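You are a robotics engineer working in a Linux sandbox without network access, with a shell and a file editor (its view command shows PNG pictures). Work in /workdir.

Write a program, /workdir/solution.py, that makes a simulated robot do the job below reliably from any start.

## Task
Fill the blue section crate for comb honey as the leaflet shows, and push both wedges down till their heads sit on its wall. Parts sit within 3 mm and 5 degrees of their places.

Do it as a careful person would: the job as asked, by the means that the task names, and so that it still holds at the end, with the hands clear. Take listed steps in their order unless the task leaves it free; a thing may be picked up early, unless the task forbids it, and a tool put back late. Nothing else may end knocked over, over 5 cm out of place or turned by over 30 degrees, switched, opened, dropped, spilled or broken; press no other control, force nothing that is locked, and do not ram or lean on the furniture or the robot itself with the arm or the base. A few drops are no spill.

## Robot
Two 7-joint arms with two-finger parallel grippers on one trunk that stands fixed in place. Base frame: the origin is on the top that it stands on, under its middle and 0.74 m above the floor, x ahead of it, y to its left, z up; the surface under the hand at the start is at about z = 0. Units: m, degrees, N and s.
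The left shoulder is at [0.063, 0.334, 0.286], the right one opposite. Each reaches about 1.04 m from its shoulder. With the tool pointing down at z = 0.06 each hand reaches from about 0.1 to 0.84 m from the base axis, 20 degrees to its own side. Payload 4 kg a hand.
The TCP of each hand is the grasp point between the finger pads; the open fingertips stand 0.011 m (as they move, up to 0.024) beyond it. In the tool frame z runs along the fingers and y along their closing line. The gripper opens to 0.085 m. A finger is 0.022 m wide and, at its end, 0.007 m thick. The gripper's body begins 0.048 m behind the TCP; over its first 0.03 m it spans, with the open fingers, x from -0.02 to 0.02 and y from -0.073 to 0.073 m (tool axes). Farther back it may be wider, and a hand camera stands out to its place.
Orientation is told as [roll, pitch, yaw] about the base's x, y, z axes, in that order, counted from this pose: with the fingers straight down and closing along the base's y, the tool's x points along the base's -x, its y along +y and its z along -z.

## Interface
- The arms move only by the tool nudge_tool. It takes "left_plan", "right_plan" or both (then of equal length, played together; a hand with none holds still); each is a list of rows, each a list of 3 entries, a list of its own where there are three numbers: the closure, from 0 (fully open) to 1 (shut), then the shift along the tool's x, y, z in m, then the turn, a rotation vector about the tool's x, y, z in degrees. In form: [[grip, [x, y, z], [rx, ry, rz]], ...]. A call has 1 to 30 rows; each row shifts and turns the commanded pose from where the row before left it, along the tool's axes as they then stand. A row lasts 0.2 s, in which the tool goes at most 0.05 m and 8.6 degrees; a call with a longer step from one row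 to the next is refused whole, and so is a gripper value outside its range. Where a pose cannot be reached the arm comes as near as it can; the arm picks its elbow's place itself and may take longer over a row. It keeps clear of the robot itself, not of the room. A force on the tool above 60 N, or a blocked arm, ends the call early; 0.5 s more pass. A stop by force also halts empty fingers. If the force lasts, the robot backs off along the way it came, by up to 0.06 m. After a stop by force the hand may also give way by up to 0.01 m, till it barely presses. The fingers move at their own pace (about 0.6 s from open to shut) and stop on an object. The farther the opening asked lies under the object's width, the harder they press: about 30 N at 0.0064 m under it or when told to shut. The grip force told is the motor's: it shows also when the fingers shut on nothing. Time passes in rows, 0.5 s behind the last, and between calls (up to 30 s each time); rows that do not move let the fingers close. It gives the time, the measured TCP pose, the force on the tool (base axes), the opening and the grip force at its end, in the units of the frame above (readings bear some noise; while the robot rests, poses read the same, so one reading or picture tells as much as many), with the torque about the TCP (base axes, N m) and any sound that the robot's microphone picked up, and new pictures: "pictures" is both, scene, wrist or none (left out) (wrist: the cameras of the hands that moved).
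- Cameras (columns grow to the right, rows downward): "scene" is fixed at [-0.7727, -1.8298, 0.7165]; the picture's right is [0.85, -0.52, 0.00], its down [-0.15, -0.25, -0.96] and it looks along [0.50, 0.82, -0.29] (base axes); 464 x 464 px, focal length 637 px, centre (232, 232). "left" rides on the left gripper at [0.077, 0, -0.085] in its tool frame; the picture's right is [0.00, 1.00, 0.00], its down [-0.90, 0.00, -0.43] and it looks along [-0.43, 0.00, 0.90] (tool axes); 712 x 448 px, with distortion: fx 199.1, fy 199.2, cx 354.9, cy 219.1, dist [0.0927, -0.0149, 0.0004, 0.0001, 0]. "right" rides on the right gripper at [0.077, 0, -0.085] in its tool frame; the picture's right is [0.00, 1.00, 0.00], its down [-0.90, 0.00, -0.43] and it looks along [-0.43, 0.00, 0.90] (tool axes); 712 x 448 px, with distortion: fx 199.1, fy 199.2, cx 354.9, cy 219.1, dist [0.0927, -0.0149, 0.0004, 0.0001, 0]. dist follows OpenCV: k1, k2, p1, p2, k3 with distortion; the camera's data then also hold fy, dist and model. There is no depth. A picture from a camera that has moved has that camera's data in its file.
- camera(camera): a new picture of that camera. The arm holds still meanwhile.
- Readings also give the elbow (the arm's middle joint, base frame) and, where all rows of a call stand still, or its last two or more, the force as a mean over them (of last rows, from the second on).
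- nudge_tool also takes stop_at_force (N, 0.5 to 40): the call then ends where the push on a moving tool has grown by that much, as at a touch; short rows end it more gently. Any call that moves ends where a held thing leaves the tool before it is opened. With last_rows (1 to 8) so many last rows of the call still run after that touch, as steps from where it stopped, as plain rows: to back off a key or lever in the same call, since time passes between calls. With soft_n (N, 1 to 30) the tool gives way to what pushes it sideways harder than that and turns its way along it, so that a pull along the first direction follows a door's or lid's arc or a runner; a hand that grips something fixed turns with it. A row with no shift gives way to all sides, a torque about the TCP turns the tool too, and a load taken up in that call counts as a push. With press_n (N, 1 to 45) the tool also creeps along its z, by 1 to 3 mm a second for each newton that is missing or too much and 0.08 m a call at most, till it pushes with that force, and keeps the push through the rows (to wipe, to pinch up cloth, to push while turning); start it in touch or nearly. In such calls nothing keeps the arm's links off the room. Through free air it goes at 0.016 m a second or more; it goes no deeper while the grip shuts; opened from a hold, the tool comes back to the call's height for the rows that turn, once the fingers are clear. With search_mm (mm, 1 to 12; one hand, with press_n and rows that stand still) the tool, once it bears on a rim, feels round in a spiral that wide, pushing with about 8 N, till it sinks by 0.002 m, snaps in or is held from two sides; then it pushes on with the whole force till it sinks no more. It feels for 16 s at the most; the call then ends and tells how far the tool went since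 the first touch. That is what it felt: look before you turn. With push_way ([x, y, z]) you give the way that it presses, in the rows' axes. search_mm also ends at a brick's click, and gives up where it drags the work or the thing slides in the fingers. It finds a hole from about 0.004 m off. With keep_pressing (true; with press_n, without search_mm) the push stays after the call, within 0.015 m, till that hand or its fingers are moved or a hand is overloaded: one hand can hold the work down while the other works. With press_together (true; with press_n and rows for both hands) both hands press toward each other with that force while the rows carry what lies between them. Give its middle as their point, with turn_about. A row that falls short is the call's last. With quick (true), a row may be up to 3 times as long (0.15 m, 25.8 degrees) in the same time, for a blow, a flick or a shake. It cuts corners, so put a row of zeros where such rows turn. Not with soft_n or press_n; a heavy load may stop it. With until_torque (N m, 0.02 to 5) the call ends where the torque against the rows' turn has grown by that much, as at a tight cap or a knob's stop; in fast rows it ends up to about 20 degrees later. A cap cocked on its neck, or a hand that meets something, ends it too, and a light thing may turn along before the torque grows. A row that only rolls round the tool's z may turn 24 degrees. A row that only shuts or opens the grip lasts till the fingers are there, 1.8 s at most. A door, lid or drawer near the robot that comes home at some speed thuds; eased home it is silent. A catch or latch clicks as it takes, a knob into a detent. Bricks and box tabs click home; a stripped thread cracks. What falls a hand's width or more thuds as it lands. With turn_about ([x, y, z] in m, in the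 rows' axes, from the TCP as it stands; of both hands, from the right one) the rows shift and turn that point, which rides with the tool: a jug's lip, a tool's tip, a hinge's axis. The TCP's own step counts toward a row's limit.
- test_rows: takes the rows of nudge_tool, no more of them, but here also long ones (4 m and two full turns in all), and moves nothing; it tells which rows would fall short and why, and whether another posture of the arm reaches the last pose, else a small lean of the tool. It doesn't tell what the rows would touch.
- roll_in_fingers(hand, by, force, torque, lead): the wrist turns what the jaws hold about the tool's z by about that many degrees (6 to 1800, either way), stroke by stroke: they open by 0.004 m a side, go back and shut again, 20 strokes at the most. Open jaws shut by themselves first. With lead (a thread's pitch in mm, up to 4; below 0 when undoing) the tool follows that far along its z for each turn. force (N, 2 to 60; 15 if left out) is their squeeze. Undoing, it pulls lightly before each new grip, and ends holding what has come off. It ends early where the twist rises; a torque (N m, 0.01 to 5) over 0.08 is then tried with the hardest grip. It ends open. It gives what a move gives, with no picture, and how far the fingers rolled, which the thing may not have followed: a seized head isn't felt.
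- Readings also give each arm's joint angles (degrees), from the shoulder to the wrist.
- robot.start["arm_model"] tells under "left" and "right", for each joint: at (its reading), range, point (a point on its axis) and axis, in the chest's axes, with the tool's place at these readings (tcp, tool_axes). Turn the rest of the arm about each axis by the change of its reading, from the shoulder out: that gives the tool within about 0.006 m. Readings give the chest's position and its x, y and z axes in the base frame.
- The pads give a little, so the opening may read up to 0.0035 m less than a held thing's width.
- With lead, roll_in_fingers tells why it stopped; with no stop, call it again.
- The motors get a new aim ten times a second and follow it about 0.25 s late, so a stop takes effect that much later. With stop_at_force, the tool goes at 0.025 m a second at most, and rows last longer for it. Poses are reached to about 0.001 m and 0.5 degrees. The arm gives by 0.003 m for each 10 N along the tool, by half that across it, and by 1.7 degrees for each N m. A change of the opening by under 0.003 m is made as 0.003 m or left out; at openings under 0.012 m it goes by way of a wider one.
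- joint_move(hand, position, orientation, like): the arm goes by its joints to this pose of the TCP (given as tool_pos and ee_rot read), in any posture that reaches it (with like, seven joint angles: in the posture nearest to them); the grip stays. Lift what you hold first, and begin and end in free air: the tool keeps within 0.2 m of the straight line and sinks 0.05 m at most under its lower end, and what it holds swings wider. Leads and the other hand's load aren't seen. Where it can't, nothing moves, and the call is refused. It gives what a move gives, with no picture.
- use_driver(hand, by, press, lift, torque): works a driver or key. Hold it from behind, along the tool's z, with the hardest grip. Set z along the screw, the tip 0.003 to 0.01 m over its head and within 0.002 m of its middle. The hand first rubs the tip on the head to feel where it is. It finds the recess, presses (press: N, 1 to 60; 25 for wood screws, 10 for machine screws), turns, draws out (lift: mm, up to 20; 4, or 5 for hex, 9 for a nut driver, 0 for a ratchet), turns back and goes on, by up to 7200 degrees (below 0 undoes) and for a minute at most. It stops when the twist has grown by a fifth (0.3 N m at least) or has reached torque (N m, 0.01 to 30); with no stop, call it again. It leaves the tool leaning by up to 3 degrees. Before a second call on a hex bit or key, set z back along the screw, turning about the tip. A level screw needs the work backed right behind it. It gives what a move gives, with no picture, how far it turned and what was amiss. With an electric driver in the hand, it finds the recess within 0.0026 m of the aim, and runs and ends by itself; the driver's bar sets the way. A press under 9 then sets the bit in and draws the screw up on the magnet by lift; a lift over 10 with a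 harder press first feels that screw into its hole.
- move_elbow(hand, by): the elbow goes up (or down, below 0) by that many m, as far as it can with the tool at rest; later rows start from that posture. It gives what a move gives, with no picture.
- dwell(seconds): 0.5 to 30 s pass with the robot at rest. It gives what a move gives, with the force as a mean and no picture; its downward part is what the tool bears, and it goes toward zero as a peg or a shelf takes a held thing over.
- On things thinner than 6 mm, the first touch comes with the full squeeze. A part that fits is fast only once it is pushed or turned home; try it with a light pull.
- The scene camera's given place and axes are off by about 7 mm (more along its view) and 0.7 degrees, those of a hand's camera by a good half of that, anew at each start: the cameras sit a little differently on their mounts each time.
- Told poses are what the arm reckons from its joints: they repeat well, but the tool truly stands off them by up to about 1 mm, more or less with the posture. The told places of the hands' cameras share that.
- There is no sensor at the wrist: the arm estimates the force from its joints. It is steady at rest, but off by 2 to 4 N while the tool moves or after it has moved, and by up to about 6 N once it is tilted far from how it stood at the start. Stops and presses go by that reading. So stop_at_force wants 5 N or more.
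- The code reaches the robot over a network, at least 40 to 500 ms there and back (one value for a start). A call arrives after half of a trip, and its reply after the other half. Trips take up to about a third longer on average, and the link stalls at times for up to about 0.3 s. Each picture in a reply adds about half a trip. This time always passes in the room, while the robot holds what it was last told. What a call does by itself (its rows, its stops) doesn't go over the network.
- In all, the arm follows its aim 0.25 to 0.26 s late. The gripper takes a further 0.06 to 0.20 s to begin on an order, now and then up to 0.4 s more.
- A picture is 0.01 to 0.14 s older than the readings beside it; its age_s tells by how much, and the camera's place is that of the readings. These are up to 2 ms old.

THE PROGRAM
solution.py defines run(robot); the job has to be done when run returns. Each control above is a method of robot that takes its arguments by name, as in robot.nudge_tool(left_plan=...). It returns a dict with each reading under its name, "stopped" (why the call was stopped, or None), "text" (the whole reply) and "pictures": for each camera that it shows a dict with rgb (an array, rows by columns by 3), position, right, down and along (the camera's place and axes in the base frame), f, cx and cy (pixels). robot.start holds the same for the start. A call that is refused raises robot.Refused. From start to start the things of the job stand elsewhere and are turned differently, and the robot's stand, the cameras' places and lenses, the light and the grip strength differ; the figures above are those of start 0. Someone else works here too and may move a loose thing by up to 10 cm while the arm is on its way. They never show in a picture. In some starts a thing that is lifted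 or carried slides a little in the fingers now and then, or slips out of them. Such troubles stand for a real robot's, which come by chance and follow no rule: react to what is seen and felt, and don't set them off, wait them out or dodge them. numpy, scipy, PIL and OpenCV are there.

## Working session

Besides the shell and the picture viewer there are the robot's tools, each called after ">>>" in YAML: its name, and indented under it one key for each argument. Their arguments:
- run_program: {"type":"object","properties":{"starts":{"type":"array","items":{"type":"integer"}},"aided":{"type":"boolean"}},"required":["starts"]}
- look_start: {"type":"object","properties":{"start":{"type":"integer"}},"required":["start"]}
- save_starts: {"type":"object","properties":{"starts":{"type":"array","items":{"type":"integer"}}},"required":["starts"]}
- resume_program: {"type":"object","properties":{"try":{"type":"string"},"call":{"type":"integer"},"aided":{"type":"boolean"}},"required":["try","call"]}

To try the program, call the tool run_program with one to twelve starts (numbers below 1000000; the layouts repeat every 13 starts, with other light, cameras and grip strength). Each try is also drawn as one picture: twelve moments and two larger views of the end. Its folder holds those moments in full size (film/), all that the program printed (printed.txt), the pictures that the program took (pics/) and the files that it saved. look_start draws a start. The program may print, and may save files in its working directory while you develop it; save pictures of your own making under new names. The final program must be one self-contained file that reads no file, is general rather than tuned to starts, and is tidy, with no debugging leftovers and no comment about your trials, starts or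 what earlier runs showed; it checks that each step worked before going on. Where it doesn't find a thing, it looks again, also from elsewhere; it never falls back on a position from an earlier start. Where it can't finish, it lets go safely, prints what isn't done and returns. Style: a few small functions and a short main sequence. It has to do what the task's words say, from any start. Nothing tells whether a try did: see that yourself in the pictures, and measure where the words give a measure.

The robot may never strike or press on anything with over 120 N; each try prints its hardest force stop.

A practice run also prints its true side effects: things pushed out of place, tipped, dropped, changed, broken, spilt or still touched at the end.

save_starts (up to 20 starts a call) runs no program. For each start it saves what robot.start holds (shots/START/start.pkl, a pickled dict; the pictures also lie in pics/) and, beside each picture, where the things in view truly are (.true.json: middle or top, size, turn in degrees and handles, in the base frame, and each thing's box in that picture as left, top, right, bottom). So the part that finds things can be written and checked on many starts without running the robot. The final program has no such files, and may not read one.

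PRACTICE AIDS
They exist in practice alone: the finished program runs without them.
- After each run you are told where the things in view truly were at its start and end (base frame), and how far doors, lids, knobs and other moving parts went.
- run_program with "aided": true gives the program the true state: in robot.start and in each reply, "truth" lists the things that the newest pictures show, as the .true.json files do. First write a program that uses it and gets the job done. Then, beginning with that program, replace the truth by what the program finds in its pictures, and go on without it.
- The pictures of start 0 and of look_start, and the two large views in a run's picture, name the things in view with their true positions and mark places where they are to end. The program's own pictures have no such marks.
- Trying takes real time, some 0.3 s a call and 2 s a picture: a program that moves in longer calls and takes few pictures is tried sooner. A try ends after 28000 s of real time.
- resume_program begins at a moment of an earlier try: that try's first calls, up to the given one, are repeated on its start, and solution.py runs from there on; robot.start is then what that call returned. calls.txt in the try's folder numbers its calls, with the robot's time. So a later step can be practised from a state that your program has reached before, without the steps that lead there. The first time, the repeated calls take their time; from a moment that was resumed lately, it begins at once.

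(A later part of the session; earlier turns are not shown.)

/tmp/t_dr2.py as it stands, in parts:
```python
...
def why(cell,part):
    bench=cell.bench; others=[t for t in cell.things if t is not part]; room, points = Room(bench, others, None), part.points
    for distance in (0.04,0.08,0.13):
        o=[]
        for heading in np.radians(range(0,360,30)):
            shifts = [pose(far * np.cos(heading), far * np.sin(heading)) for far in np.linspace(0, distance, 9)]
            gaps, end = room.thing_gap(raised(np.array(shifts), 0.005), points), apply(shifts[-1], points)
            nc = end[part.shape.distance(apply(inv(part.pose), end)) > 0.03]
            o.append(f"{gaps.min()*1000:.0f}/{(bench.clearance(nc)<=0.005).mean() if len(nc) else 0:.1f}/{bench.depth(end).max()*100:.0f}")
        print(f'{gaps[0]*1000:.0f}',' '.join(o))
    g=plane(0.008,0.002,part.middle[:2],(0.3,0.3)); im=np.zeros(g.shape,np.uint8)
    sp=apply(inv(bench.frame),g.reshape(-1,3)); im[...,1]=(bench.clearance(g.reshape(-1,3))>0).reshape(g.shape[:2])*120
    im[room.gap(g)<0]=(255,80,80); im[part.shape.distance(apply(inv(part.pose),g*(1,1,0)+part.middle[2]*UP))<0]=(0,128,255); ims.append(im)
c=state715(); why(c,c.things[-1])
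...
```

View /tmp/m.png

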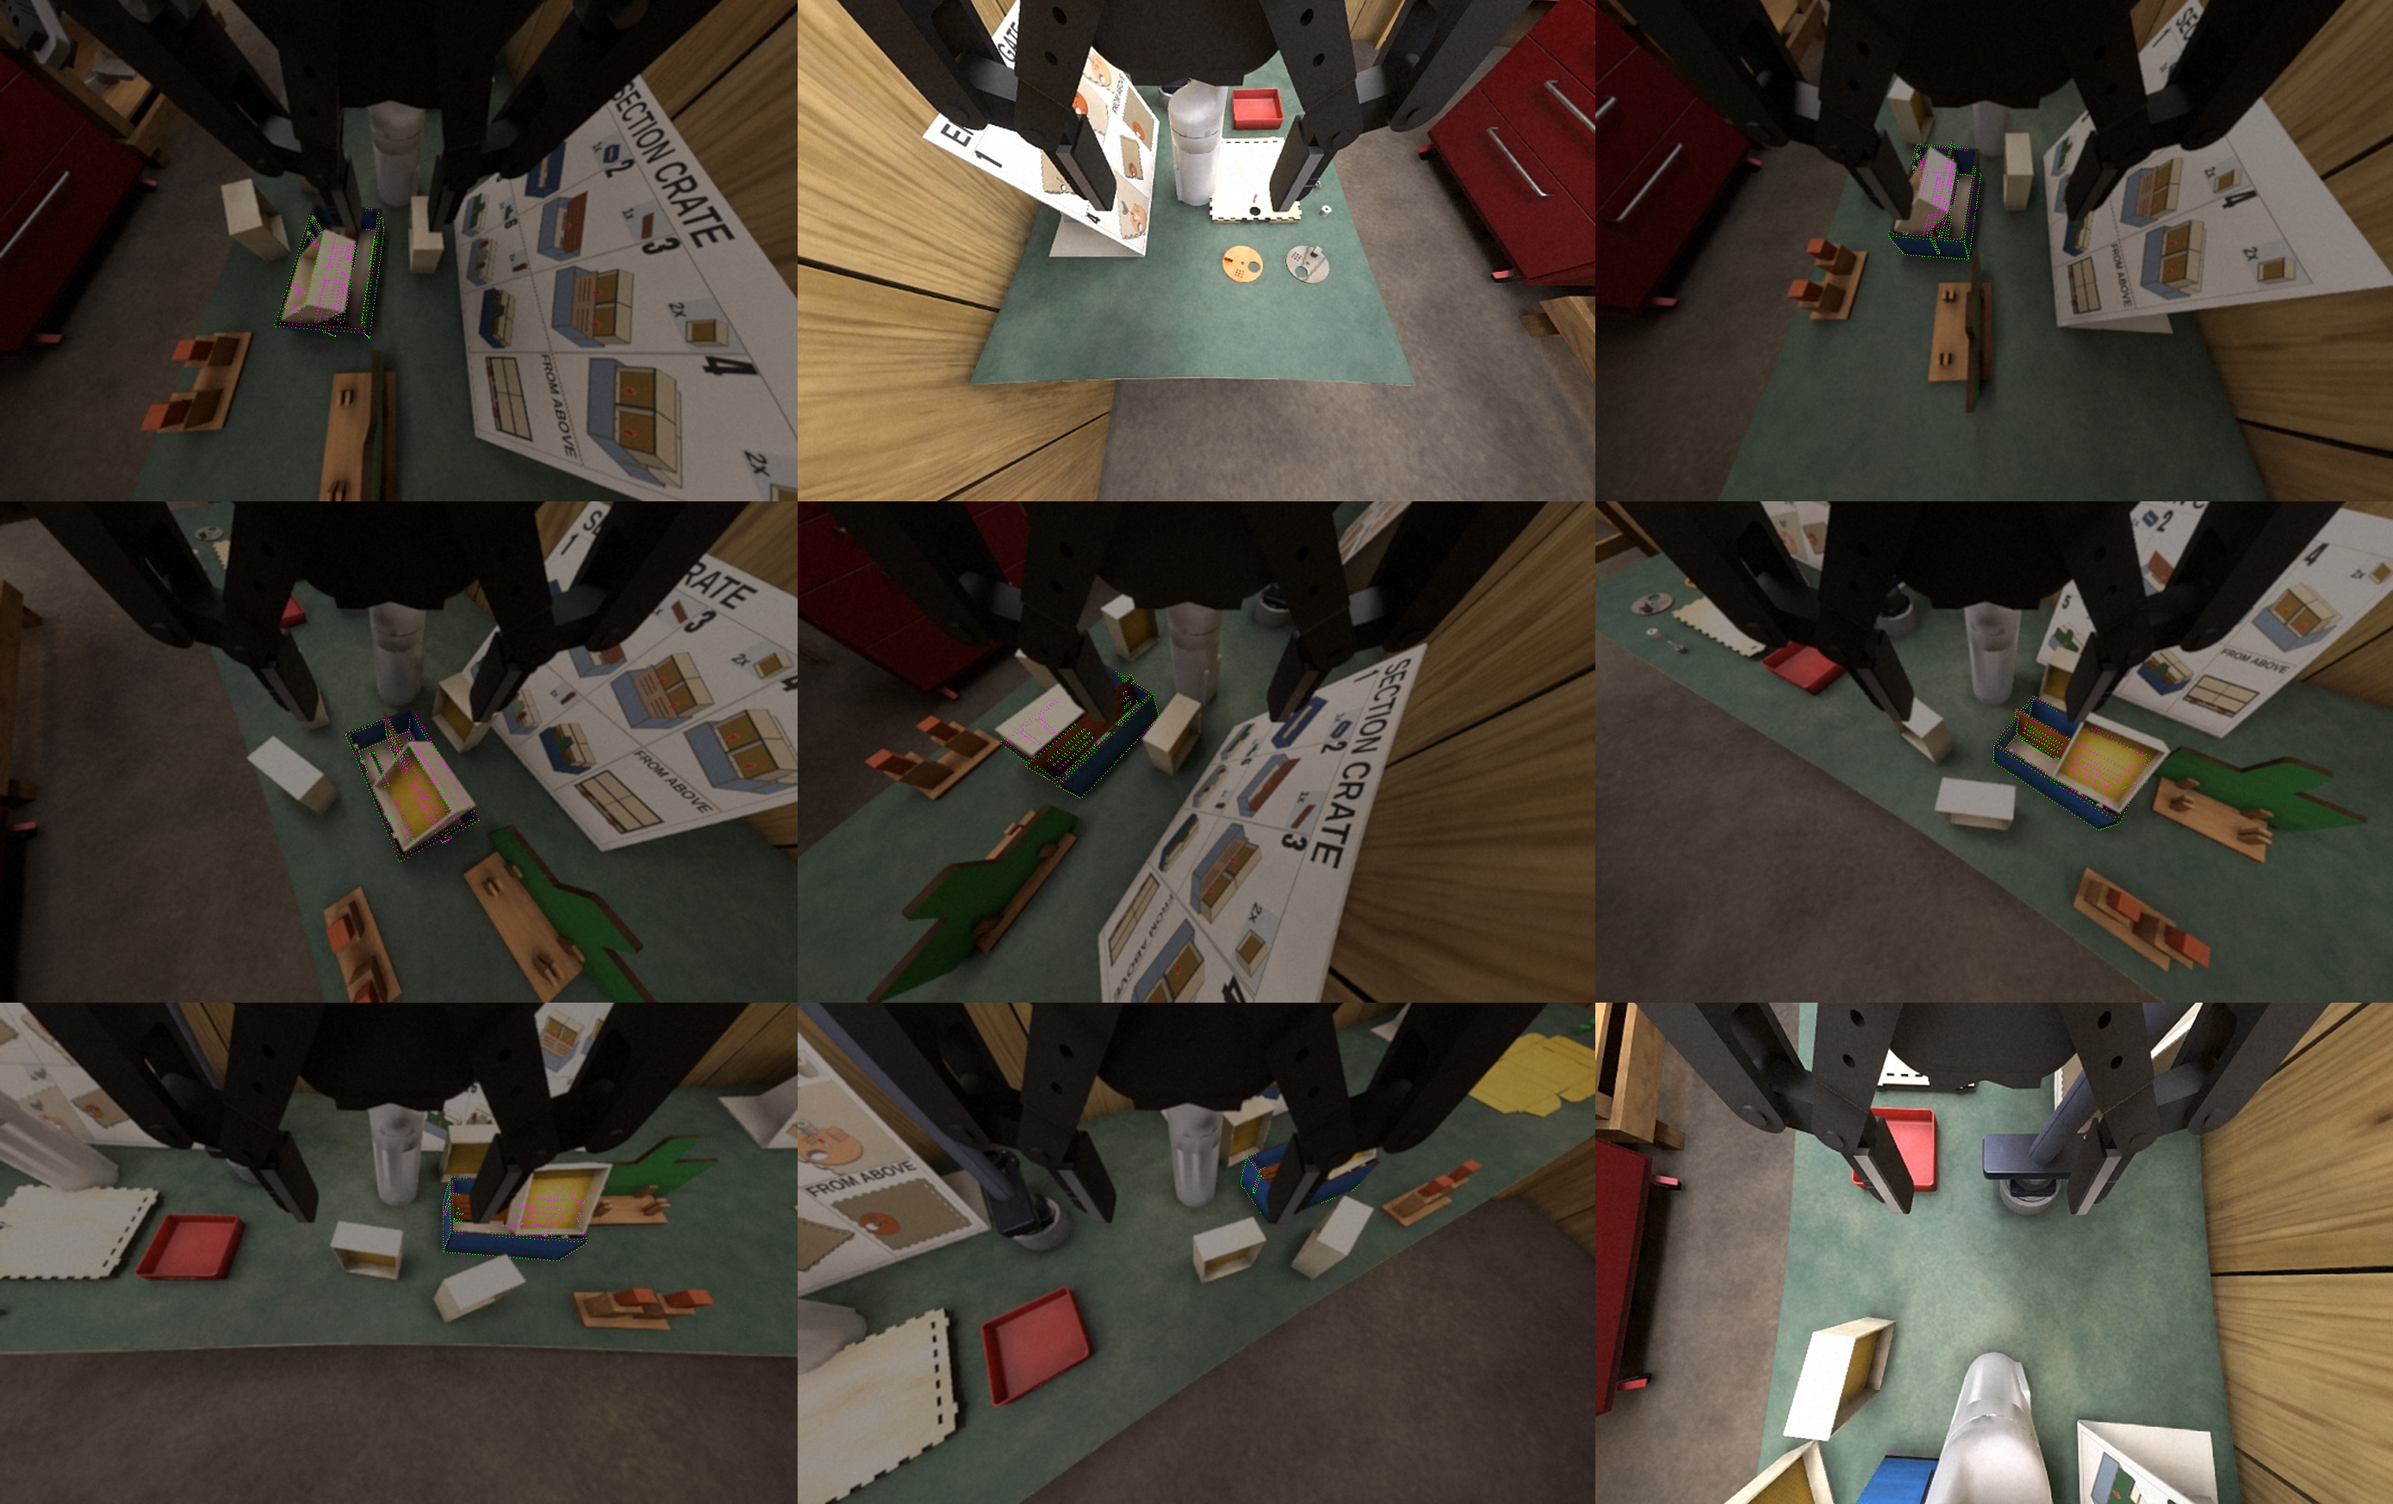

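```bash
cd /workdir; sed -i 's/ims.append(im)/ims.append(im[:300,:300])/' /tmp/t_dr2.py; OMP_NUM_THREADS=1 python /tmp/t_dr2.py >/dev/null; sed -n 10,60p src/d_pictures.py; sed -n 88,150p src/d_pictures.py
```

```text
def shades(rgb):
    """For each pixel the logarithms of red over green, of blue over green and of its brightness."""
    r, g, b = np.log(cv2.GaussianBlur(rgb, (0, 0), 0.7) + 6).transpose(2, 0, 1)
    return np.dstack([r - g, b - g, np.maximum(r, g)])


def colour_maps(rgb, cast):
    """How much each pixel looks like each material, from 0 to 1."""
    u, v, light = (shades(rgb) - cast).astype(np.float32).transpose(2, 0, 1)
    lit = ramp(light + v.clip(0), 3.2, 3.6)
    bright = ramp(light, min(5.05, 5.47 - cast[2]), min(5.35, 5.54 - cast[2]))
    pale = bright * ramp(u, -0.14, -0.08) * ramp(u, 0.24, 0.16) * ramp(v, -0.45, -0.35)
    greenish = ramp(u, 0.04, 0) * ramp(u, -0.36, -0.28) * ramp(v, -0.03, -0.08) * ramp(v, -0.42, -0.34)
    like_bench = ramp(np.abs(u - BENCH_SHADE[0]), 0.08, 0.06) * ramp(np.abs(v - BENCH_SHADE[1]), 0.08, 0.06)
    shaded_pale = ramp(u + 0.1 * bright, 0.01, 0.07) * ramp(u + 0.2 * v, 0.25, 0.17) * ramp(v, -0.08, -0.15)
    return {"greenish": greenish * ramp(light, 5.45, 5.35) * lit,
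            "bench": like_bench * (1 - bright) * lit,
            "wood": ramp(u, 0.12, 0.2) * ramp(u, 0.5, 0.42) * ramp(v, -0.3, -0.42) * lit,
            "floor": ramp(u, 0.05, 0.1) * ramp(u, 0.34, 0.28) * ramp(v, -0.32, -0.26) * ramp(light, 5.2, 5.0) * lit,
            "blue": ramp(u, -0.1, -0.25) * ramp(v, 0.08, 0.22),
            "pale": pale,
            "cream": np.maximum(pale, shaded_pale * lit),
            "green": ramp(u, -0.1, -0.25) * ramp(v, -0.36, -0.48),
            "orange": ramp(u, 0.36, 0.48) * ramp(v, -0.25, -0.38),
            "brown": ramp(u + 0.12 * bright, 0.18, 0.26) * ramp(v - 0.08 * bright, -0.25, -0.36)}


class Lens:
    """A camera's projection."""

    def __init__(self, picture):
        self.focal = np.array([picture["f"], picture.get("fy", picture["f"])])
        self.centre = np.array([picture["cx"], picture["cy"]]) - 0.5
        self.distortion = np.array(picture.get("dist", np.zeros(5)), float)
        self.size = picture["rgb"].shape[1::-1]
        coarse = np.stack(np.meshgrid(*(np.arange(1.5, n, 4) for n in self.size)), -1)
        flat = cv2.undistortPoints(((coarse - self.centre) / self.focal).reshape(-1, 1, 2), np.eye(3), self.distortion)
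        self.rays = unit(np.dstack([flat.reshape(coarse.shape), np.ones(coarse.shape[:2])]))

    def pixels(self, local):
        """Pixels of points given in the camera's axes; far off the picture where they are not in front."""
        x, y = np.moveaxis(local[..., :2] / np.maximum(local[..., 2:], 1e-4), -1, 0)
        k1, k2, p1, p2 = self.distortion[:4]
        r = x * x + y * y
        gain = 1 + k1 * r + k2 * r * r
        bent = np.stack([x * gain + 2 * p1 * x * y + p2 * (r + 2 * x * x),
                         y * gain + 2 * p2 * x * y + p1 * (r + 2 * y * y)], -1)
        return np.where((r < 4.5)[..., None], bent * self.focal + self.centre, -1000)


            covered |= (norm(balls) ** 2 - along ** 2 < radius ** 2).any(1)
        free = cv2.erode((~covered).reshape(self.lens.rays.shape[:2]).astype(np.float32), np.ones((3, 3)))
        self.free = cv2.resize(free, self.lens.size)

    @property
    def frame(self):
        return self.carrier @ self.camera.mount

    @cached_property
    def maps(self):
        shares = colour_maps(self.rgb, self.camera.cast)
        return {material: np.uint8(255 * share * self.free) for material, share in shares.items()}

    def project(self, points):
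        return self.lens.pixels(apply(inv(self.frame), points))

    def shows(self, material, points):
        """How much the picture looks like a material at a two-dimensional array of points."""
        return sample(self.maps[material], self.project(points)) / np.float32(255)


def sample(image, pixels):
    """Picture values at a two-dimensional array of pixels; 0 outside."""
    return cv2.remap(image, pixels.astype(np.float32), None, cv2.INTER_LINEAR)


def plane(z, step, centre=(0.3, 0.0), half=(0.7, 1.1)):
    x, y = (np.arange(c - h, c + h, step) for c, h in zip(centre, half))
    return np.stack(np.broadcast_arrays(x[:, None], y[None, :], z), -1)


def find_bench(views):
    """The bench, as the strip of its colour with the wooden wall behind it and the floor before it."""
    grid = plane(0.0, 0.012)
    seen = {name: np.max([view.shows(name, grid) for view in views], 0) > 0.7 for name in ("greenish", "wood", "floor")}
    bench = ndimage.binary_opening(seen["greenish"], np.ones((2, 2)))
    cells = [grid[mask][:, :2] for mask in (bench, seen["wood"] & ~bench, seen["floor"] & ~bench)]
    in_room = np.array([v.frame[:2, 3] for v in views] + [s[:2] for s in SHOULDER.values()])
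    leeway = [0.05] * len(views) + [0.085] * len(SHOULDER)
    bins, width, wide, narrow = np.arange(-1.6, 1.6, 0.005), round(BENCH_WIDTH / 0.005), 40, 6
    front = np.arange(wide, len(bins) - width - wide)
    back, best = front + width, []
    for angle in np.radians(np.arange(0, 360, 1.0)):
        normal = np.array([np.cos(angle), np.sin(angle)])
        b, w, f = (np.r_[0, np.cumsum(np.histogram(c @ normal, bins)[0])] for c in cells)
        edge = b - w - f
        sharp = sum(s * (edge[i + narrow] - 2 * edge[i] + edge[i - narrow]) for s, i in ((1, front), (-1, back)))
        sides = w[back + wide] - w[back] + f[front] - f[front - wide] - f[back + wide] + f[back]
        score = (2 * (b[back] - b[front]) + 4 * sharp + sides) * (bins[back] > (in_room @ normal + leeway).max())
        best.append((score.max(), np.degrees(angle), bins[back[score.argmax()]]))
    _, angle, distance = max(best)
    return Bench(pose(yaw=angle) @ pose(distance, yaw=180))


def balance(camera, views, bench):
    """Takes a camera's colour cast from how the bench looks in its views."""
    strip = apply(bench.frame, plane(0.0, 0.01, (0.5, 0), (0.17, 1.2)))
    own = [view for view in views if view.camera is camera]
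    seen = [sample(shades(view.rgb), view.project(strip))[view.shows("greenish", strip) > 0.9] for view in own]
    camera.cast = np.median(np.vstack([*seen, BENCH_SHADE]), 0) - BENCH_SHADE
    for view in own:
        del view.maps
```

View /tmp/m.png

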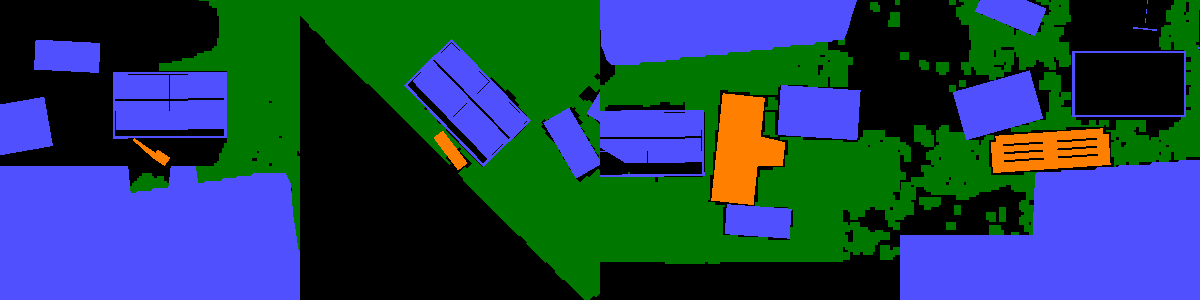

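```bash
cd /workdir; ls; cmp solution.py /tmp/solution_032.py && echo same; wc -l solution.py; ls src dev; diff -rq src /tmp/src_032
```

```text
dev
old
pics
runs
shots
solution.py
src
src_before_recovery
start0
truth.py
same
1906 solution.py
dev:
base0.py
bench0_009_start0.pkl
bench0_014_start13.pkl
bench10_010_start10.pkl
bench10_014_start23.pkl
bench11_010_start11.pkl
bench11_014_start24.pkl
bench12_010_start12.pkl
bench1_009_start1.pkl
bench1_014_start14.pkl
bench2_009_start2.pkl
bench2_014_start15.pkl
bench3_010_start3.pkl
bench3_014_start16.pkl
bench4_010_start4.pkl
bench4_014_start17.pkl
bench5_009_start5.pkl
bench5_014_start18.pkl
bench6_010_start6.pkl
bench6_014_start19.pkl
bench7_010_start20.pkl
bench8_010_start8.pkl
bench8_014_start21.pkl
bench9_010_start9.pkl
bench9_014_start22.pkl
brief.sh
build.py
calls.py
cases.pkl
collect.py
crate_fit.py
dims.py
droplist.py
drops.py
ed.py
fake.py
fallen0.pkl
fallen1.pkl
feas.py
held.py
hooks.py
kin0.py
kin1.py
lay.py
lib.py
lint.py
mast.py
mont.py
moves.py
near.py
rect.py
replay.py
sheet.py
show.py
slides.py
slips.py
slips2.py
story.sh
story2.sh
t_520.py
t_cand.py
t_col.py
t_fall.py
t_fall2.py
t_fall3.py
t_find.py
t_fs.py
t_hand.py
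t_load.py
t_mc.py
t_pads.py
t_pics.py
t_plan.py
t_post.py
t_post2.py
t_post3.py
t_r520.py
t_real.py
t_start.py
t_start2.py
t_state.py
t_sup.py
t_sup2.py
t_ver.py
t_wall.py
t_why.py
t_why2.py
t_why3.py
t_why4.py
vs.py
zoom.py

src:
a_geometry.py
b_parts.py
c_arms.py
d_pictures.py
e_fitting.py
ea_finding.py
f_robot.py
g_planning.py
h_job.py
Files src/g_planning.py and /tmp/src_032/g_planning.py differ
Files src/h_job.py and /tmp/src_032/h_job.py differ
```

```bash
cd /workdir; sed -n 1,480p solution.py
```

```text
"""Fills the section crate as its leaflet shows: separator, back row, front row, follower, wedges."""
from contextlib import suppress
from dataclasses import dataclass, replace
from functools import cached_property, lru_cache
from itertools import islice, permutations, product

import cv2
import numpy as np
from scipy import ndimage
from scipy.linalg import block_diag
from scipy.spatial.transform import Rotation

MM = 0.001
HANDS = ("left", "right")
UP = np.array([0.0, 0.0, 1.0])
DOWN = np.diag([-1.0, 1.0, -1.0, 1.0])
inv = np.linalg.inv


class Trouble(Exception):
    """A step did not work."""


# ---------------------------------------------------------------- geometry

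def pose(x=0.0, y=0.0, z=0.0, roll=0.0, pitch=0.0, yaw=0.0):
    T = np.eye(4)
    T[:3, :3] = Rotation.from_euler("xyz", [roll, pitch, yaw], degrees=True).as_matrix()
    T[:3, 3] = x, y, z
    return T


def twist(v):
    """The pose made of a shift v[:3] and a rotation vector v[3:]."""
    T = np.eye(4)
    T[:3, :3] = cv2.Rodrigues(np.array(v[3:], float))[0]
    T[:3, 3] = v[:3]
    return T


def between(A, B):
    """Shift and rotation vector from pose A to pose B, in A's axes."""
    D = inv(A) @ B
    return np.r_[D[:3, 3], Rotation.from_matrix(D[:3, :3]).as_rotvec()]


def apart(A, B):
    """Distance and angle in degrees between two poses."""
    v = between(A, B)
    return np.array([norm(v[:3]), np.degrees(norm(v[3:]))])


def apply(T, points):
    return points @ np.swapaxes(T[..., :3, :3], -1, -2) + T[..., None, :3, 3]


def raised(T, height):
    return pose(z=height) @ T


def aligned(T, direction, pivot):
    """T, turned about a point till its axis that is nearest to the direction lies along it."""
    axes = np.c_[T[:3, :3], -T[:3, :3]]
    nearest = axes[:, (direction @ axes).argmax()]
    return pose(*pivot) @ twist(np.r_[0, 0, 0, np.cross(nearest, direction)]) @ pose(*-pivot) @ T


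def norm(v):
    return np.linalg.norm(v, axis=-1)


def unit(v):
    return v / np.maximum(norm(v), 1e-12)[..., None]


def rod_distance(points, a, b, radius):
    along = b - a
    t = np.clip(((points - a) * along).sum(-1) / (along * along).sum(-1), 0, 1)
    return norm(points - a - t[..., None] * along) - radius


def block(x, y, z, top_x=None, top_y=None):
    """The corners of a box from three ranges in mm; its top may span other ranges than its foot."""
    levels = (z[0], x, y), (z[1], top_x or x, top_y or y)
    return np.array([[a, b, c] for c, xs, ys in levels for a in xs for b in ys]) * MM


def mirrored(blocks, axis):
    return blocks + [b * (1 - 2 * np.eye(3)[axis]) for b in blocks]


class Solid:
    """A union of blocks."""

    def __init__(self, blocks):
        self.corners = np.array(blocks)
        a, b, c = (self.corners[:, i] for i in ([0, 4, 0, 2, 0, 1], [1, 5, 1, 3, 2, 3], [2, 6, 4, 6, 4, 5]))
        normals = unit(np.cross(b - a, c - a))
        normals *= np.sign((normals * (a - self.corners.mean(1, keepdims=True))).sum(-1))[..., None]
        self.planes = np.dstack([normals, -(normals * a).sum(-1)]).swapaxes(0, 1).reshape(-1, 4).astype(np.float32)
        self.low, self.high = self.corners.min((0, 1)), self.corners.max((0, 1))
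        self.middle, self.radius = (self.low + self.high) / 2, norm(self.high - self.low) / 2

    def heights(self, points):
        """How far points lie outside the faces, by face, block and point."""
        heights = self.planes[:, :3] @ points.reshape(-1, 3).T.astype(np.float32) + self.planes[:, 3:]
        return heights.reshape(6, len(self.corners), -1)

    def distance(self, points):
        """Distance of points from the nearest block's outermost face; below 0 inside."""
        return self.heights(points).max(0).min(0).reshape(points.shape[:-1])

    def blocks_way(self, eye, points):
        """Whether the straight way from the eye to each point leads through the solid."""
        outside = self.heights(eye)
        rate = self.heights(points) - outside
        cross, inward = -outside / (rate + 1e-12), rate < 0
        return ((cross * inward).max(0).clip(0) < np.where(inward, 1, cross).min(0).clip(None, 1)).any(0)

    @lru_cache
    def edges(self, step):
        """Points on the blocks' edges and the edges' directions."""
        points, directions = [], []
        for corners, i, bit in product(self.corners, range(8), (1, 2, 4)):
            if not i & bit:
                along = corners[i + bit] - corners[i]
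                count = int(norm(along) / step) + 1
                points += [corners[i] + k * along for k in (np.arange(count) + 0.5) / count]
                directions += [unit(along)] * count
        return np.array(points), np.array(directions)

    @lru_cache
    def creases(self, step):
        """The edge points at which the solid's surface bends, with their directions."""
        points, directions = self.edges(step)
        u, v = (np.eye(3)[(np.abs(directions).argmax(1) + k) % 3] * 0.3 * MM for k in (1, 2))
        filled = sum(self.distance(points + a * u + b * v) < 0 for a, b in product((-1, 1), repeat=2))
        return points[filled % 2 == 1], directions[filled % 2 == 1]

    @lru_cache
    def surface(self, step):
        """Points spread over the faces and corners."""
        points = []
        for c in self.corners:
            shares = [np.linspace(0, 1, int(norm(c[bit] - c[0]) / step) + 2) for bit in (4, 2, 1)]
            k = np.array([k for k in product(*shares) if 0 in k or 1 in k])
            points.append(np.einsum("ni,nj,nk->nijk", *np.stack([1 - k.T, k.T], -1)).reshape(-1, 8) @ c)
        points = np.vstack(points)
        return points[self.distance(points) > -0.1 * MM]


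# ---------------------------------------------------------------- the parts
# Each has its origin in the middle of its foot, x along its length and z up.

PARTS, BOARDS = ("separator", "section", "follower", "wedge"), ("separator", "follower")
SHAPES = {
    "crate": Solid(
        mirrored([block((-114, 114), (61.5, 66.5), (0, 75))], 1)
        + [block((-94, 94), y, (0, 5)) for y in ((-61.5, -36.3), (-27.4, 7.3), (16, 48.1), (57, 61.5))]
        + [block((-14.5, 14.5), (-61.5, 61.5), (0, 5))]
        + mirrored([block((109, 114), (-61.5, 9.1), (0, 75)), block((109, 114), (12.8, 61.5), (0, 75)),
                    block((109, 114), (9.1, 12.8), (0, 25)), block((94, 109), (-61.5, 61.5), (0, 5)),
                    block((46, 52), (-61.5, -56.5), (30, 75)), block((78, 84), (-61.5, -56.5), (30, 75))], 0)),
    "section": Solid(
        [block((-54, 54), (-24, 24), z) for z in ((0, 3), (105, 108))] + [block((-51, 51), (-0.5, 0.5), (3, 105))]
        + mirrored([block((51, 54), (-24, 24), (3, 105))], 0)),
    "separator": Solid(
        [block((-108, 108), (-1.5, 1.5), (0, 11.5))]
        + [block(x, (-1.5, 1.5), (11.5, 74)) for x in ((-118, -94), (-14, 14), (94, 118))]
        + [block(x, (-1.5, 1.5), z) for x in ((-94, -14), (14, 94))
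           for z in ((11.5, 18), (22, 34), (38, 50), (54, 74))]),
    "follower": Solid([block((-108, 108), (-5, 5), (0, 85)), block((-30, 30), (-5, 5), (85, 135), top_x=(-24, 24))]),
    "wedge": Solid([block((-12, 12), (-2, 3), (0, 52), top_y=(-2, 10)), block((-12, 12), (-10, 10), (52, 82))]),
    "wedge rack": Solid([block((-65, 65), (-30, 30), (0, 10))] + mirrored([block((15, 55), (-15, 15), (10, 60))], 0)),
    "board rack": Solid([block((-80, 80), (-50, 50), (0, 10))] + mirrored(
        [block((42, 58), (y, y + 6), (10, 42)) for y in (-33.5, -22.5, 13, 31)], 0)),
    "open pads": Solid(mirrored([block((-11, 11), (42.6, 49), (-26.4, 10))], 1)),
}


def turned(kind, **angles):
    """A turn about a part's middle."""
    return pose(*SHAPES[kind].middle) @ pose(**angles) @ pose(*-SHAPES[kind].middle)


@lru_cache
def symmetries(kind):
    """The turns that leave a part as it is, or of a wedge its head."""
    pitches = (0, 90, 180, 270) if kind == "section" else (0,)
    return [turned(kind, pitch=pitch, yaw=yaw) for pitch in pitches for yaw in (0, 180)]


@lru_cache
def shape_with(kind, contents):
    return Solid(np.vstack([SHAPES[kind].corners] + [apply(part.pose, part.shape.corners) for part in contents]))


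@dataclass(eq=False)
class Thing:
    """A thing and where it is. Its contents are things given in its own axes."""
    kind: str
    pose: np.ndarray
    contents: tuple = ()

    @property
    def shape(self):
        return shape_with(self.kind, self.contents) if self.contents else SHAPES[self.kind]

    @property
    def middle(self):
        return apply(self.pose, self.shape.middle[None])[0]

    @property
    def points(self):
        return apply(self.pose, self.shape.edges(0.015)[0])

    def levelled(self):
        """The thing, set level if it nearly is."""
        level = aligned(self.pose, UP, self.middle)
        return replace(self, pose=level if apart(level, self.pose)[1] < 2 else self.pose)

    def top_up(self):
        """The thing, with that of its like sides as its top that faces up the most."""
        return replace(self, pose=max((self.pose @ S for S in symmetries(self.kind)[::2]), key=lambda T: T[2, 2]))


BENCH_WIDTH, LEAFLET_HEIGHT, LEAFLET_FEET = 0.70, 0.27, (0.13, 0.31)
CHART_STEP, CHART_REACH = 0.005, 1.5


@dataclass
class Bench:
    """The bench, in axes whose x runs out from the wall behind it, and how far out leaflets stand along that wall."""
    frame: np.ndarray
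    stations: tuple = (0,)
    feet: tuple = LEAFLET_FEET[1:]
    bare: np.ndarray = None

    def clearance(self, points):
        """How far the bare bench reaches round the spots under these points."""
        spots = apply(inv(self.frame), points)[:, :2] + (0, CHART_REACH)
        return ndimage.map_coordinates(self.bare, spots.T / CHART_STEP, order=0)

    def depth(self, points):
        return (points - self.frame[:3, 3]) @ self.frame[:3, 0]

    def gap(self, points):
        """Distance of points from the bench and from the leaflets, which stand like tents."""
        depth, along, z = np.moveaxis(apply(inv(self.frame), points), -1, 0)
        off_slope = 0.94 * (depth - np.interp(along, self.stations, self.feet)) + 0.34 * z
        return np.minimum(z, np.maximum(z - LEAFLET_HEIGHT, off_slope))


# ---------------------------------------------------------------- the arms' shape and reach

SHOULDER = {"left": np.array([0.06, 0.33, 0.2857]), "right": np.array([0.06, -0.33, 0.2857])}
JOINT_SIGN = {"left": np.array([-1, 1, 1, 1, 1, 1, 1]), "right": np.array([1, 1, -1, 1, -1, 1, -1])}
UPPER_ARM, FOREARM, HAND_LENGTH, LINK_RADIUS = 0.4208, 0.3144, 0.3095, 0.047
JOINT_RANGE = np.array([[-175, -126, -175, 2, -175, -117, -175], [175, 126, 175, 145, 175, 117, 175]])
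FLANGE = np.diag([-1.0, -1.0, 1.0])
FULL_OPENING = 0.085
MAST = [((0, 0, 0), (0, 0, 0.03), 0.05), ((0.025, 0, 0.085), (-0.09, 0, 0.085), 0.033),
        ((-0.005, 0, 0.1), (-0.14, 0, 0.76), 0.022), ((-0.14, -0.03, 0.85), (-0.14, 0.03, 0.85), 0.07)]


def fingertip(opening):
    """How far the fingertips stand beyond the TCP."""
    return np.interp(opening, [0, 0.024, 0.048, 0.06, 0.085], [0.024, 0.0235, 0.021, 0.019, 0.0115])


@lru_cache
def fingers(opening):
    """Pads, knuckles, links and palm in the tool's axes."""
    w, t = opening / 2 / MM, fingertip(opening) / MM
    bend = np.interp(opening, [0, 0.06, 0.085], [-62, -80, -88])
    finger = [block((-11, 11), (w, w + 6.5), (t - 38, t)), block((-8, 8), (w + 6.5, w + 13), (t - 38, t - 5)),
              block((-14, 14), (w, w + 30), (t - 52, t - 39)),
              block((-14, 14), (50, 69), (bend - 7, t - 48), top_y=(w + 15, w + 31)),
              block((-19.5, 19.5), (6, 20), (-60, t - 38), top_y=(w, w + 13))]
    palm = [block((-20, 20), (-32, 32), (-80, -48)), block((-32, 32), (-42, 42), (-100, -72))]
    return Solid(mirrored(finger, 1) + palm)


WRIST = Solid([block((-34, 34), (-34, 34), (-190, -100)), block((62, 104), (-16, 16), (-114, -66)),
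               block((34, 86), (-46, 46), (-178, -150)), block((-62, -34), (-18, 18), (-122, -84))])


def hand_points(opening, step=0.02):
    return np.vstack([fingers(round(opening, 3)).surface(step), WRIST.surface(max(2 * step, 0.015))])


def turn(axis, angles):
    return Rotation.from_rotvec(np.outer(angles, np.eye(3)["xyz".index(axis)])).as_matrix()


def links(hand, joints):
    """Elbows, wrists and tool poses for rows of joint angles."""
    a = np.radians(np.atleast_2d(joints) * JOINT_SIGN[hand]).T
    R = turn("z", a[0]) @ turn("y", a[1])
    elbow = SHOULDER[hand] + UPPER_ARM * R[:, :, 2]
    R = R @ turn("z", a[2]) @ turn("y", a[3])
    wrist = elbow + FOREARM * R[:, :, 2]
    R = R @ turn("z", a[4]) @ turn("y", a[5]) @ turn("z", a[6]) @ FLANGE
    T = np.tile(np.eye(4), (len(R), 1, 1))
    T[:, :3, :3], T[:, :3, 3] = R, wrist + HAND_LENGTH * R[:, :, 2]
    return elbow, wrist, T


def posture(hand, tools, swivel=0.0):
    """Elbow-up joint angles for tool poses, NaN where they are out of reach."""
    tools = np.reshape(tools, (-1, 4, 4))
    reach = tools[:, :3, 3] - HAND_LENGTH * tools[:, :3, 2] - SHOULDER[hand]
    length = norm(reach)[:, None]
    along = reach / length
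    side = np.cross([0, 0, 1], along)
    side /= norm(side)[:, None]
    out = np.cos(np.radians(swivel)) * np.cross(along, side) + np.sin(np.radians(swivel)) * side
    cos = (UPPER_ARM ** 2 + length ** 2 - FOREARM ** 2) / (2 * UPPER_ARM * length)
    reached, cos = cos[:, 0] < 1, np.minimum(cos, 1)
    upper = cos * along + np.sqrt(1 - cos ** 2) * out
    lean = np.where((upper * along)[:, :2].sum(1) < 0, -1, 1)
    a1, a2 = np.arctan2(lean * upper[:, 1], lean * upper[:, 0]), lean * np.arccos(np.clip(upper[:, 2], -1, 1))
    R = turn("z", a1) @ turn("y", a2)
    fore = np.einsum("nji,nj->ni", R, reach - UPPER_ARM * upper)
    a3, a4 = np.arctan2(fore[:, 1], fore[:, 0]), np.arctan2(norm(fore[:, :2]), fore[:, 2])
    M = np.swapaxes(R @ turn("z", a3) @ turn("y", a4), 1, 2) @ tools[:, :3, :3] @ FLANGE
    a5, a6 = np.arctan2(M[:, 1, 2], M[:, 0, 2]), np.arccos(np.clip(M[:, 2, 2], -1, 1))
    joints = np.degrees(np.c_[a1, a2, a3, a4, a5, a6, np.arctan2(M[:, 2, 1], -M[:, 2, 0])]) * JOINT_SIGN[hand]
    return np.where(reached[:, None], joints, np.nan)


def joint_room(joints):
    """Degrees left to the nearest joint limit; a stretched elbow counts as one."""
    room = np.minimum(joints - JOINT_RANGE[0], JOINT_RANGE[1] - joints)
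    room[..., 3] = np.minimum(room[..., 3], (joints[..., 3] - 10) / 2)
    return np.nan_to_num(room.min(-1), nan=-90)


def arm_rods(hand, joints):
    """Upper arm, forearm, neck, fingers and camera as rods: two ends and a radius."""
    (elbow,), (wrist,), (T,) = links(hand, joints)
    a, b, c, d, e = apply(T, MM * np.array([[0, 0, -80], [0, 40, -50], [0, -40, -50], [80, 0, -90], [60, 0, -160]]))
    return [(SHOULDER[hand], elbow, LINK_RADIUS), (elbow, wrist, LINK_RADIUS), (wrist, a, LINK_RADIUS),
            (b, c, 0.06), (d, e, 0.04)]


def other(hand):
    return HANDS[hand == "left"]


@dataclass
class Room:
    """What an arm has to keep clear of."""
    bench: Bench
    things: list
    other_arm: np.ndarray

    def robot_gap(self, hand, joints, points):
        """For each posture, the least distance of arm and points on the tool from the rest of the robot and the wall.

        That of the forearm from the things counts too."""
        elbow, wrist, T = links(hand, joints)
        shoulder = SHOULDER[hand] + 0 * elbow
        k = np.linspace(0, 1, 7)[:, None, None]
        ends = shoulder + 0.3 * (elbow - shoulder), elbow, wrist, wrist + 0.13 * T[:, :3, 2]
        upper, fore, neck = (np.swapaxes(a + k * (b - a), 0, 1) for a, b in zip(ends, ends[1:]))
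        cloud = np.concatenate([upper, fore, neck, apply(T, points)], 1)
        radius = np.where(np.arange(cloud.shape[1]) < 21, LINK_RADIUS, 0)
        foot = np.array([1, 1, 0])
        gap = self.bench.depth(cloud)
        far = SHOULDER[other(hand)]
        for a, b, r in MAST + arm_rods(other(hand), self.other_arm) + [(far * foot, far, LINK_RADIUS + 0.005)]:
            gap = np.minimum(gap, rod_distance(cloud, np.array(a), np.array(b), r))
        own = np.minimum(rod_distance(cloud[:, 14:], SHOULDER[hand] * foot, SHOULDER[hand], LINK_RADIUS + 0.005),
                         rod_distance(cloud[:, 14:], shoulder[:, None], elbow[:, None], LINK_RADIUS))
        gap[:, 14:] = np.minimum(gap[:, 14:], own)
        gap[:, 7:21] = np.minimum(gap[:, 7:21], self.gap(cloud[:, 7:21], 0.11))
        return (gap - radius).min(1)

    def gap(self, cloud, reach=0.04):
        """Distance of points from the bench and from what stands there within some reach."""
        gap = self.bench.gap(cloud)
        for thing in self.things:
            local = apply(inv(thing.pose), cloud)
            near = (np.maximum(thing.shape.low - local, local - thing.shape.high) < reach).all(-1)
            gap[near] = np.minimum(gap[near], thing.shape.distance(local[near]))
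        return gap

    def thing_gap(self, tools, points):
        """That distance for each tool pose, of points that ride on it."""
        return self.gap(apply(np.reshape(tools, (-1, 4, 4)), points)).min(1)


# ---------------------------------------------------------------- pictures

BENCH_SHADE = (-0.09, -0.19, 4.7)


def ramp(x, low, high):
    return np.clip((x - low) / (high - low), 0, 1)


def shades(rgb):
    """For each pixel the logarithms of red over green, of blue over green and of its brightness."""
    r, g, b = np.log(cv2.GaussianBlur(rgb, (0, 0), 0.7) + 6).transpose(2, 0, 1)
    return np.dstack([r - g, b - g, np.maximum(r, g)])


def colour_maps(rgb, cast):
    """How much each pixel looks like each material, from 0 to 1."""
    u, v, light = (shades(rgb) - cast).astype(np.float32).transpose(2, 0, 1)
    lit = ramp(light + v.clip(0), 3.2, 3.6)
    bright = ramp(light, min(5.05, 5.47 - cast[2]), min(5.35, 5.54 - cast[2]))
    pale = bright * ramp(u, -0.14, -0.08) * ramp(u, 0.24, 0.16) * ramp(v, -0.45, -0.35)
    greenish = ramp(u, 0.04, 0) * ramp(u, -0.36, -0.28) * ramp(v, -0.03, -0.08) * ramp(v, -0.42, -0.34)
    like_bench = ramp(np.abs(u - BENCH_SHADE[0]), 0.08, 0.06) * ramp(np.abs(v - BENCH_SHADE[1]), 0.08, 0.06)
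    shaded_pale = ramp(u + 0.1 * bright, 0.01, 0.07) * ramp(u + 0.2 * v, 0.25, 0.17) * ramp(v, -0.08, -0.15)
    return {"greenish": greenish * ramp(light, 5.45, 5.35) * lit,
            "bench": like_bench * (1 - bright) * lit,
            "wood": ramp(u, 0.12, 0.2) * ramp(u, 0.5, 0.42) * ramp(v, -0.3, -0.42) * lit,
            "floor": ramp(u, 0.05, 0.1) * ramp(u, 0.34, 0.28) * ramp(v, -0.32, -0.26) * ramp(light, 5.2, 5.0) * lit,
            "blue": ramp(u, -0.1, -0.25) * ramp(v, 0.08, 0.22),
            "pale": pale,
            "cream": np.maximum(pale, shaded_pale * lit),
            "green": ramp(u, -0.1, -0.25) * ramp(v, -0.36, -0.48),
            "orange": ramp(u, 0.36, 0.48) * ramp(v, -0.25, -0.38),
            "brown": ramp(u + 0.12 * bright, 0.18, 0.26) * ramp(v - 0.08 * bright, -0.25, -0.36)}


class Lens:
    """A camera's projection."""

    def __init__(self, picture):
        self.focal = np.array([picture["f"], picture.get("fy", picture["f"])])
        self.centre = np.array([picture["cx"], picture["cy"]]) - 0.5
        self.distortion = np.array(picture.get("dist", np.zeros(5)), float)
        self.size = picture["rgb"].shape[1::-1]
        coarse = np.stack(np.meshgrid(*(np.arange(1.5, n, 4) for n in self.size)), -1)
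        flat = cv2.undistortPoints(((coarse - self.centre) / self.focal).reshape(-1, 1, 2), np.eye(3), self.distortion)
        self.rays = unit(np.dstack([flat.reshape(coarse.shape), np.ones(coarse.shape[:2])]))

    def pixels(self, local):
        """Pixels of points given in the camera's axes; far off the picture where they are not in front."""
        x, y = np.moveaxis(local[..., :2] / np.maximum(local[..., 2:], 1e-4), -1, 0)
        k1, k2, p1, p2 = self.distortion[:4]
        r = x * x + y * y
        gain = 1 + k1 * r + k2 * r * r
        bent = np.stack([x * gain + 2 * p1 * x * y + p2 * (r + 2 * x * x),
                         y * gain + 2 * p2 * x * y + p1 * (r + 2 * y * y)], -1)
        return np.where((r < 4.5)[..., None], bent * self.focal + self.centre, -1000)


def told_frame(picture):
    frame = np.eye(4)
    frame[:3] = np.array([picture[k] for k in ("right", "down", "along", "position")]).T
    frame[:3, :3] = Rotation.from_matrix(frame[:3, :3]).as_matrix()
    return frame


class Camera:
    """A camera, its colour cast, and where it sits: in its hand's tool axes, or in the room."""

    def __init__(self, picture, carrier):
        self.lens, self.cast, self.mount = Lens(picture), np.zeros(3), inv(carrier) @ told_frame(picture)


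class View:
    """A picture, where it was taken from, and which of its pixels the robot doesn't cover."""

    def __init__(self, camera, rgb, carrier, rods=(), own_hand=None, other_hands=()):
        self.camera, self.lens, self.carrier, self.other_hands = camera, camera.lens, carrier, list(other_hands)
        self.rgb = rgb.astype(np.float32)
        rays = self.lens.rays.reshape(-1, 3)
        covered = np.zeros(len(rays), bool)
        if own_hand:
            covered |= own_hand.blocks_way(camera.mount[:3, 3], apply(camera.mount, rays))
        for a, b, radius in rods:
            balls = apply(inv(self.frame), np.linspace(a, b, int(2 * norm(np.subtract(a, b)) / radius) + 2))
            along = (rays @ balls.T).clip(0)
            covered |= (norm(balls) ** 2 - along ** 2 < radius ** 2).any(1)
```

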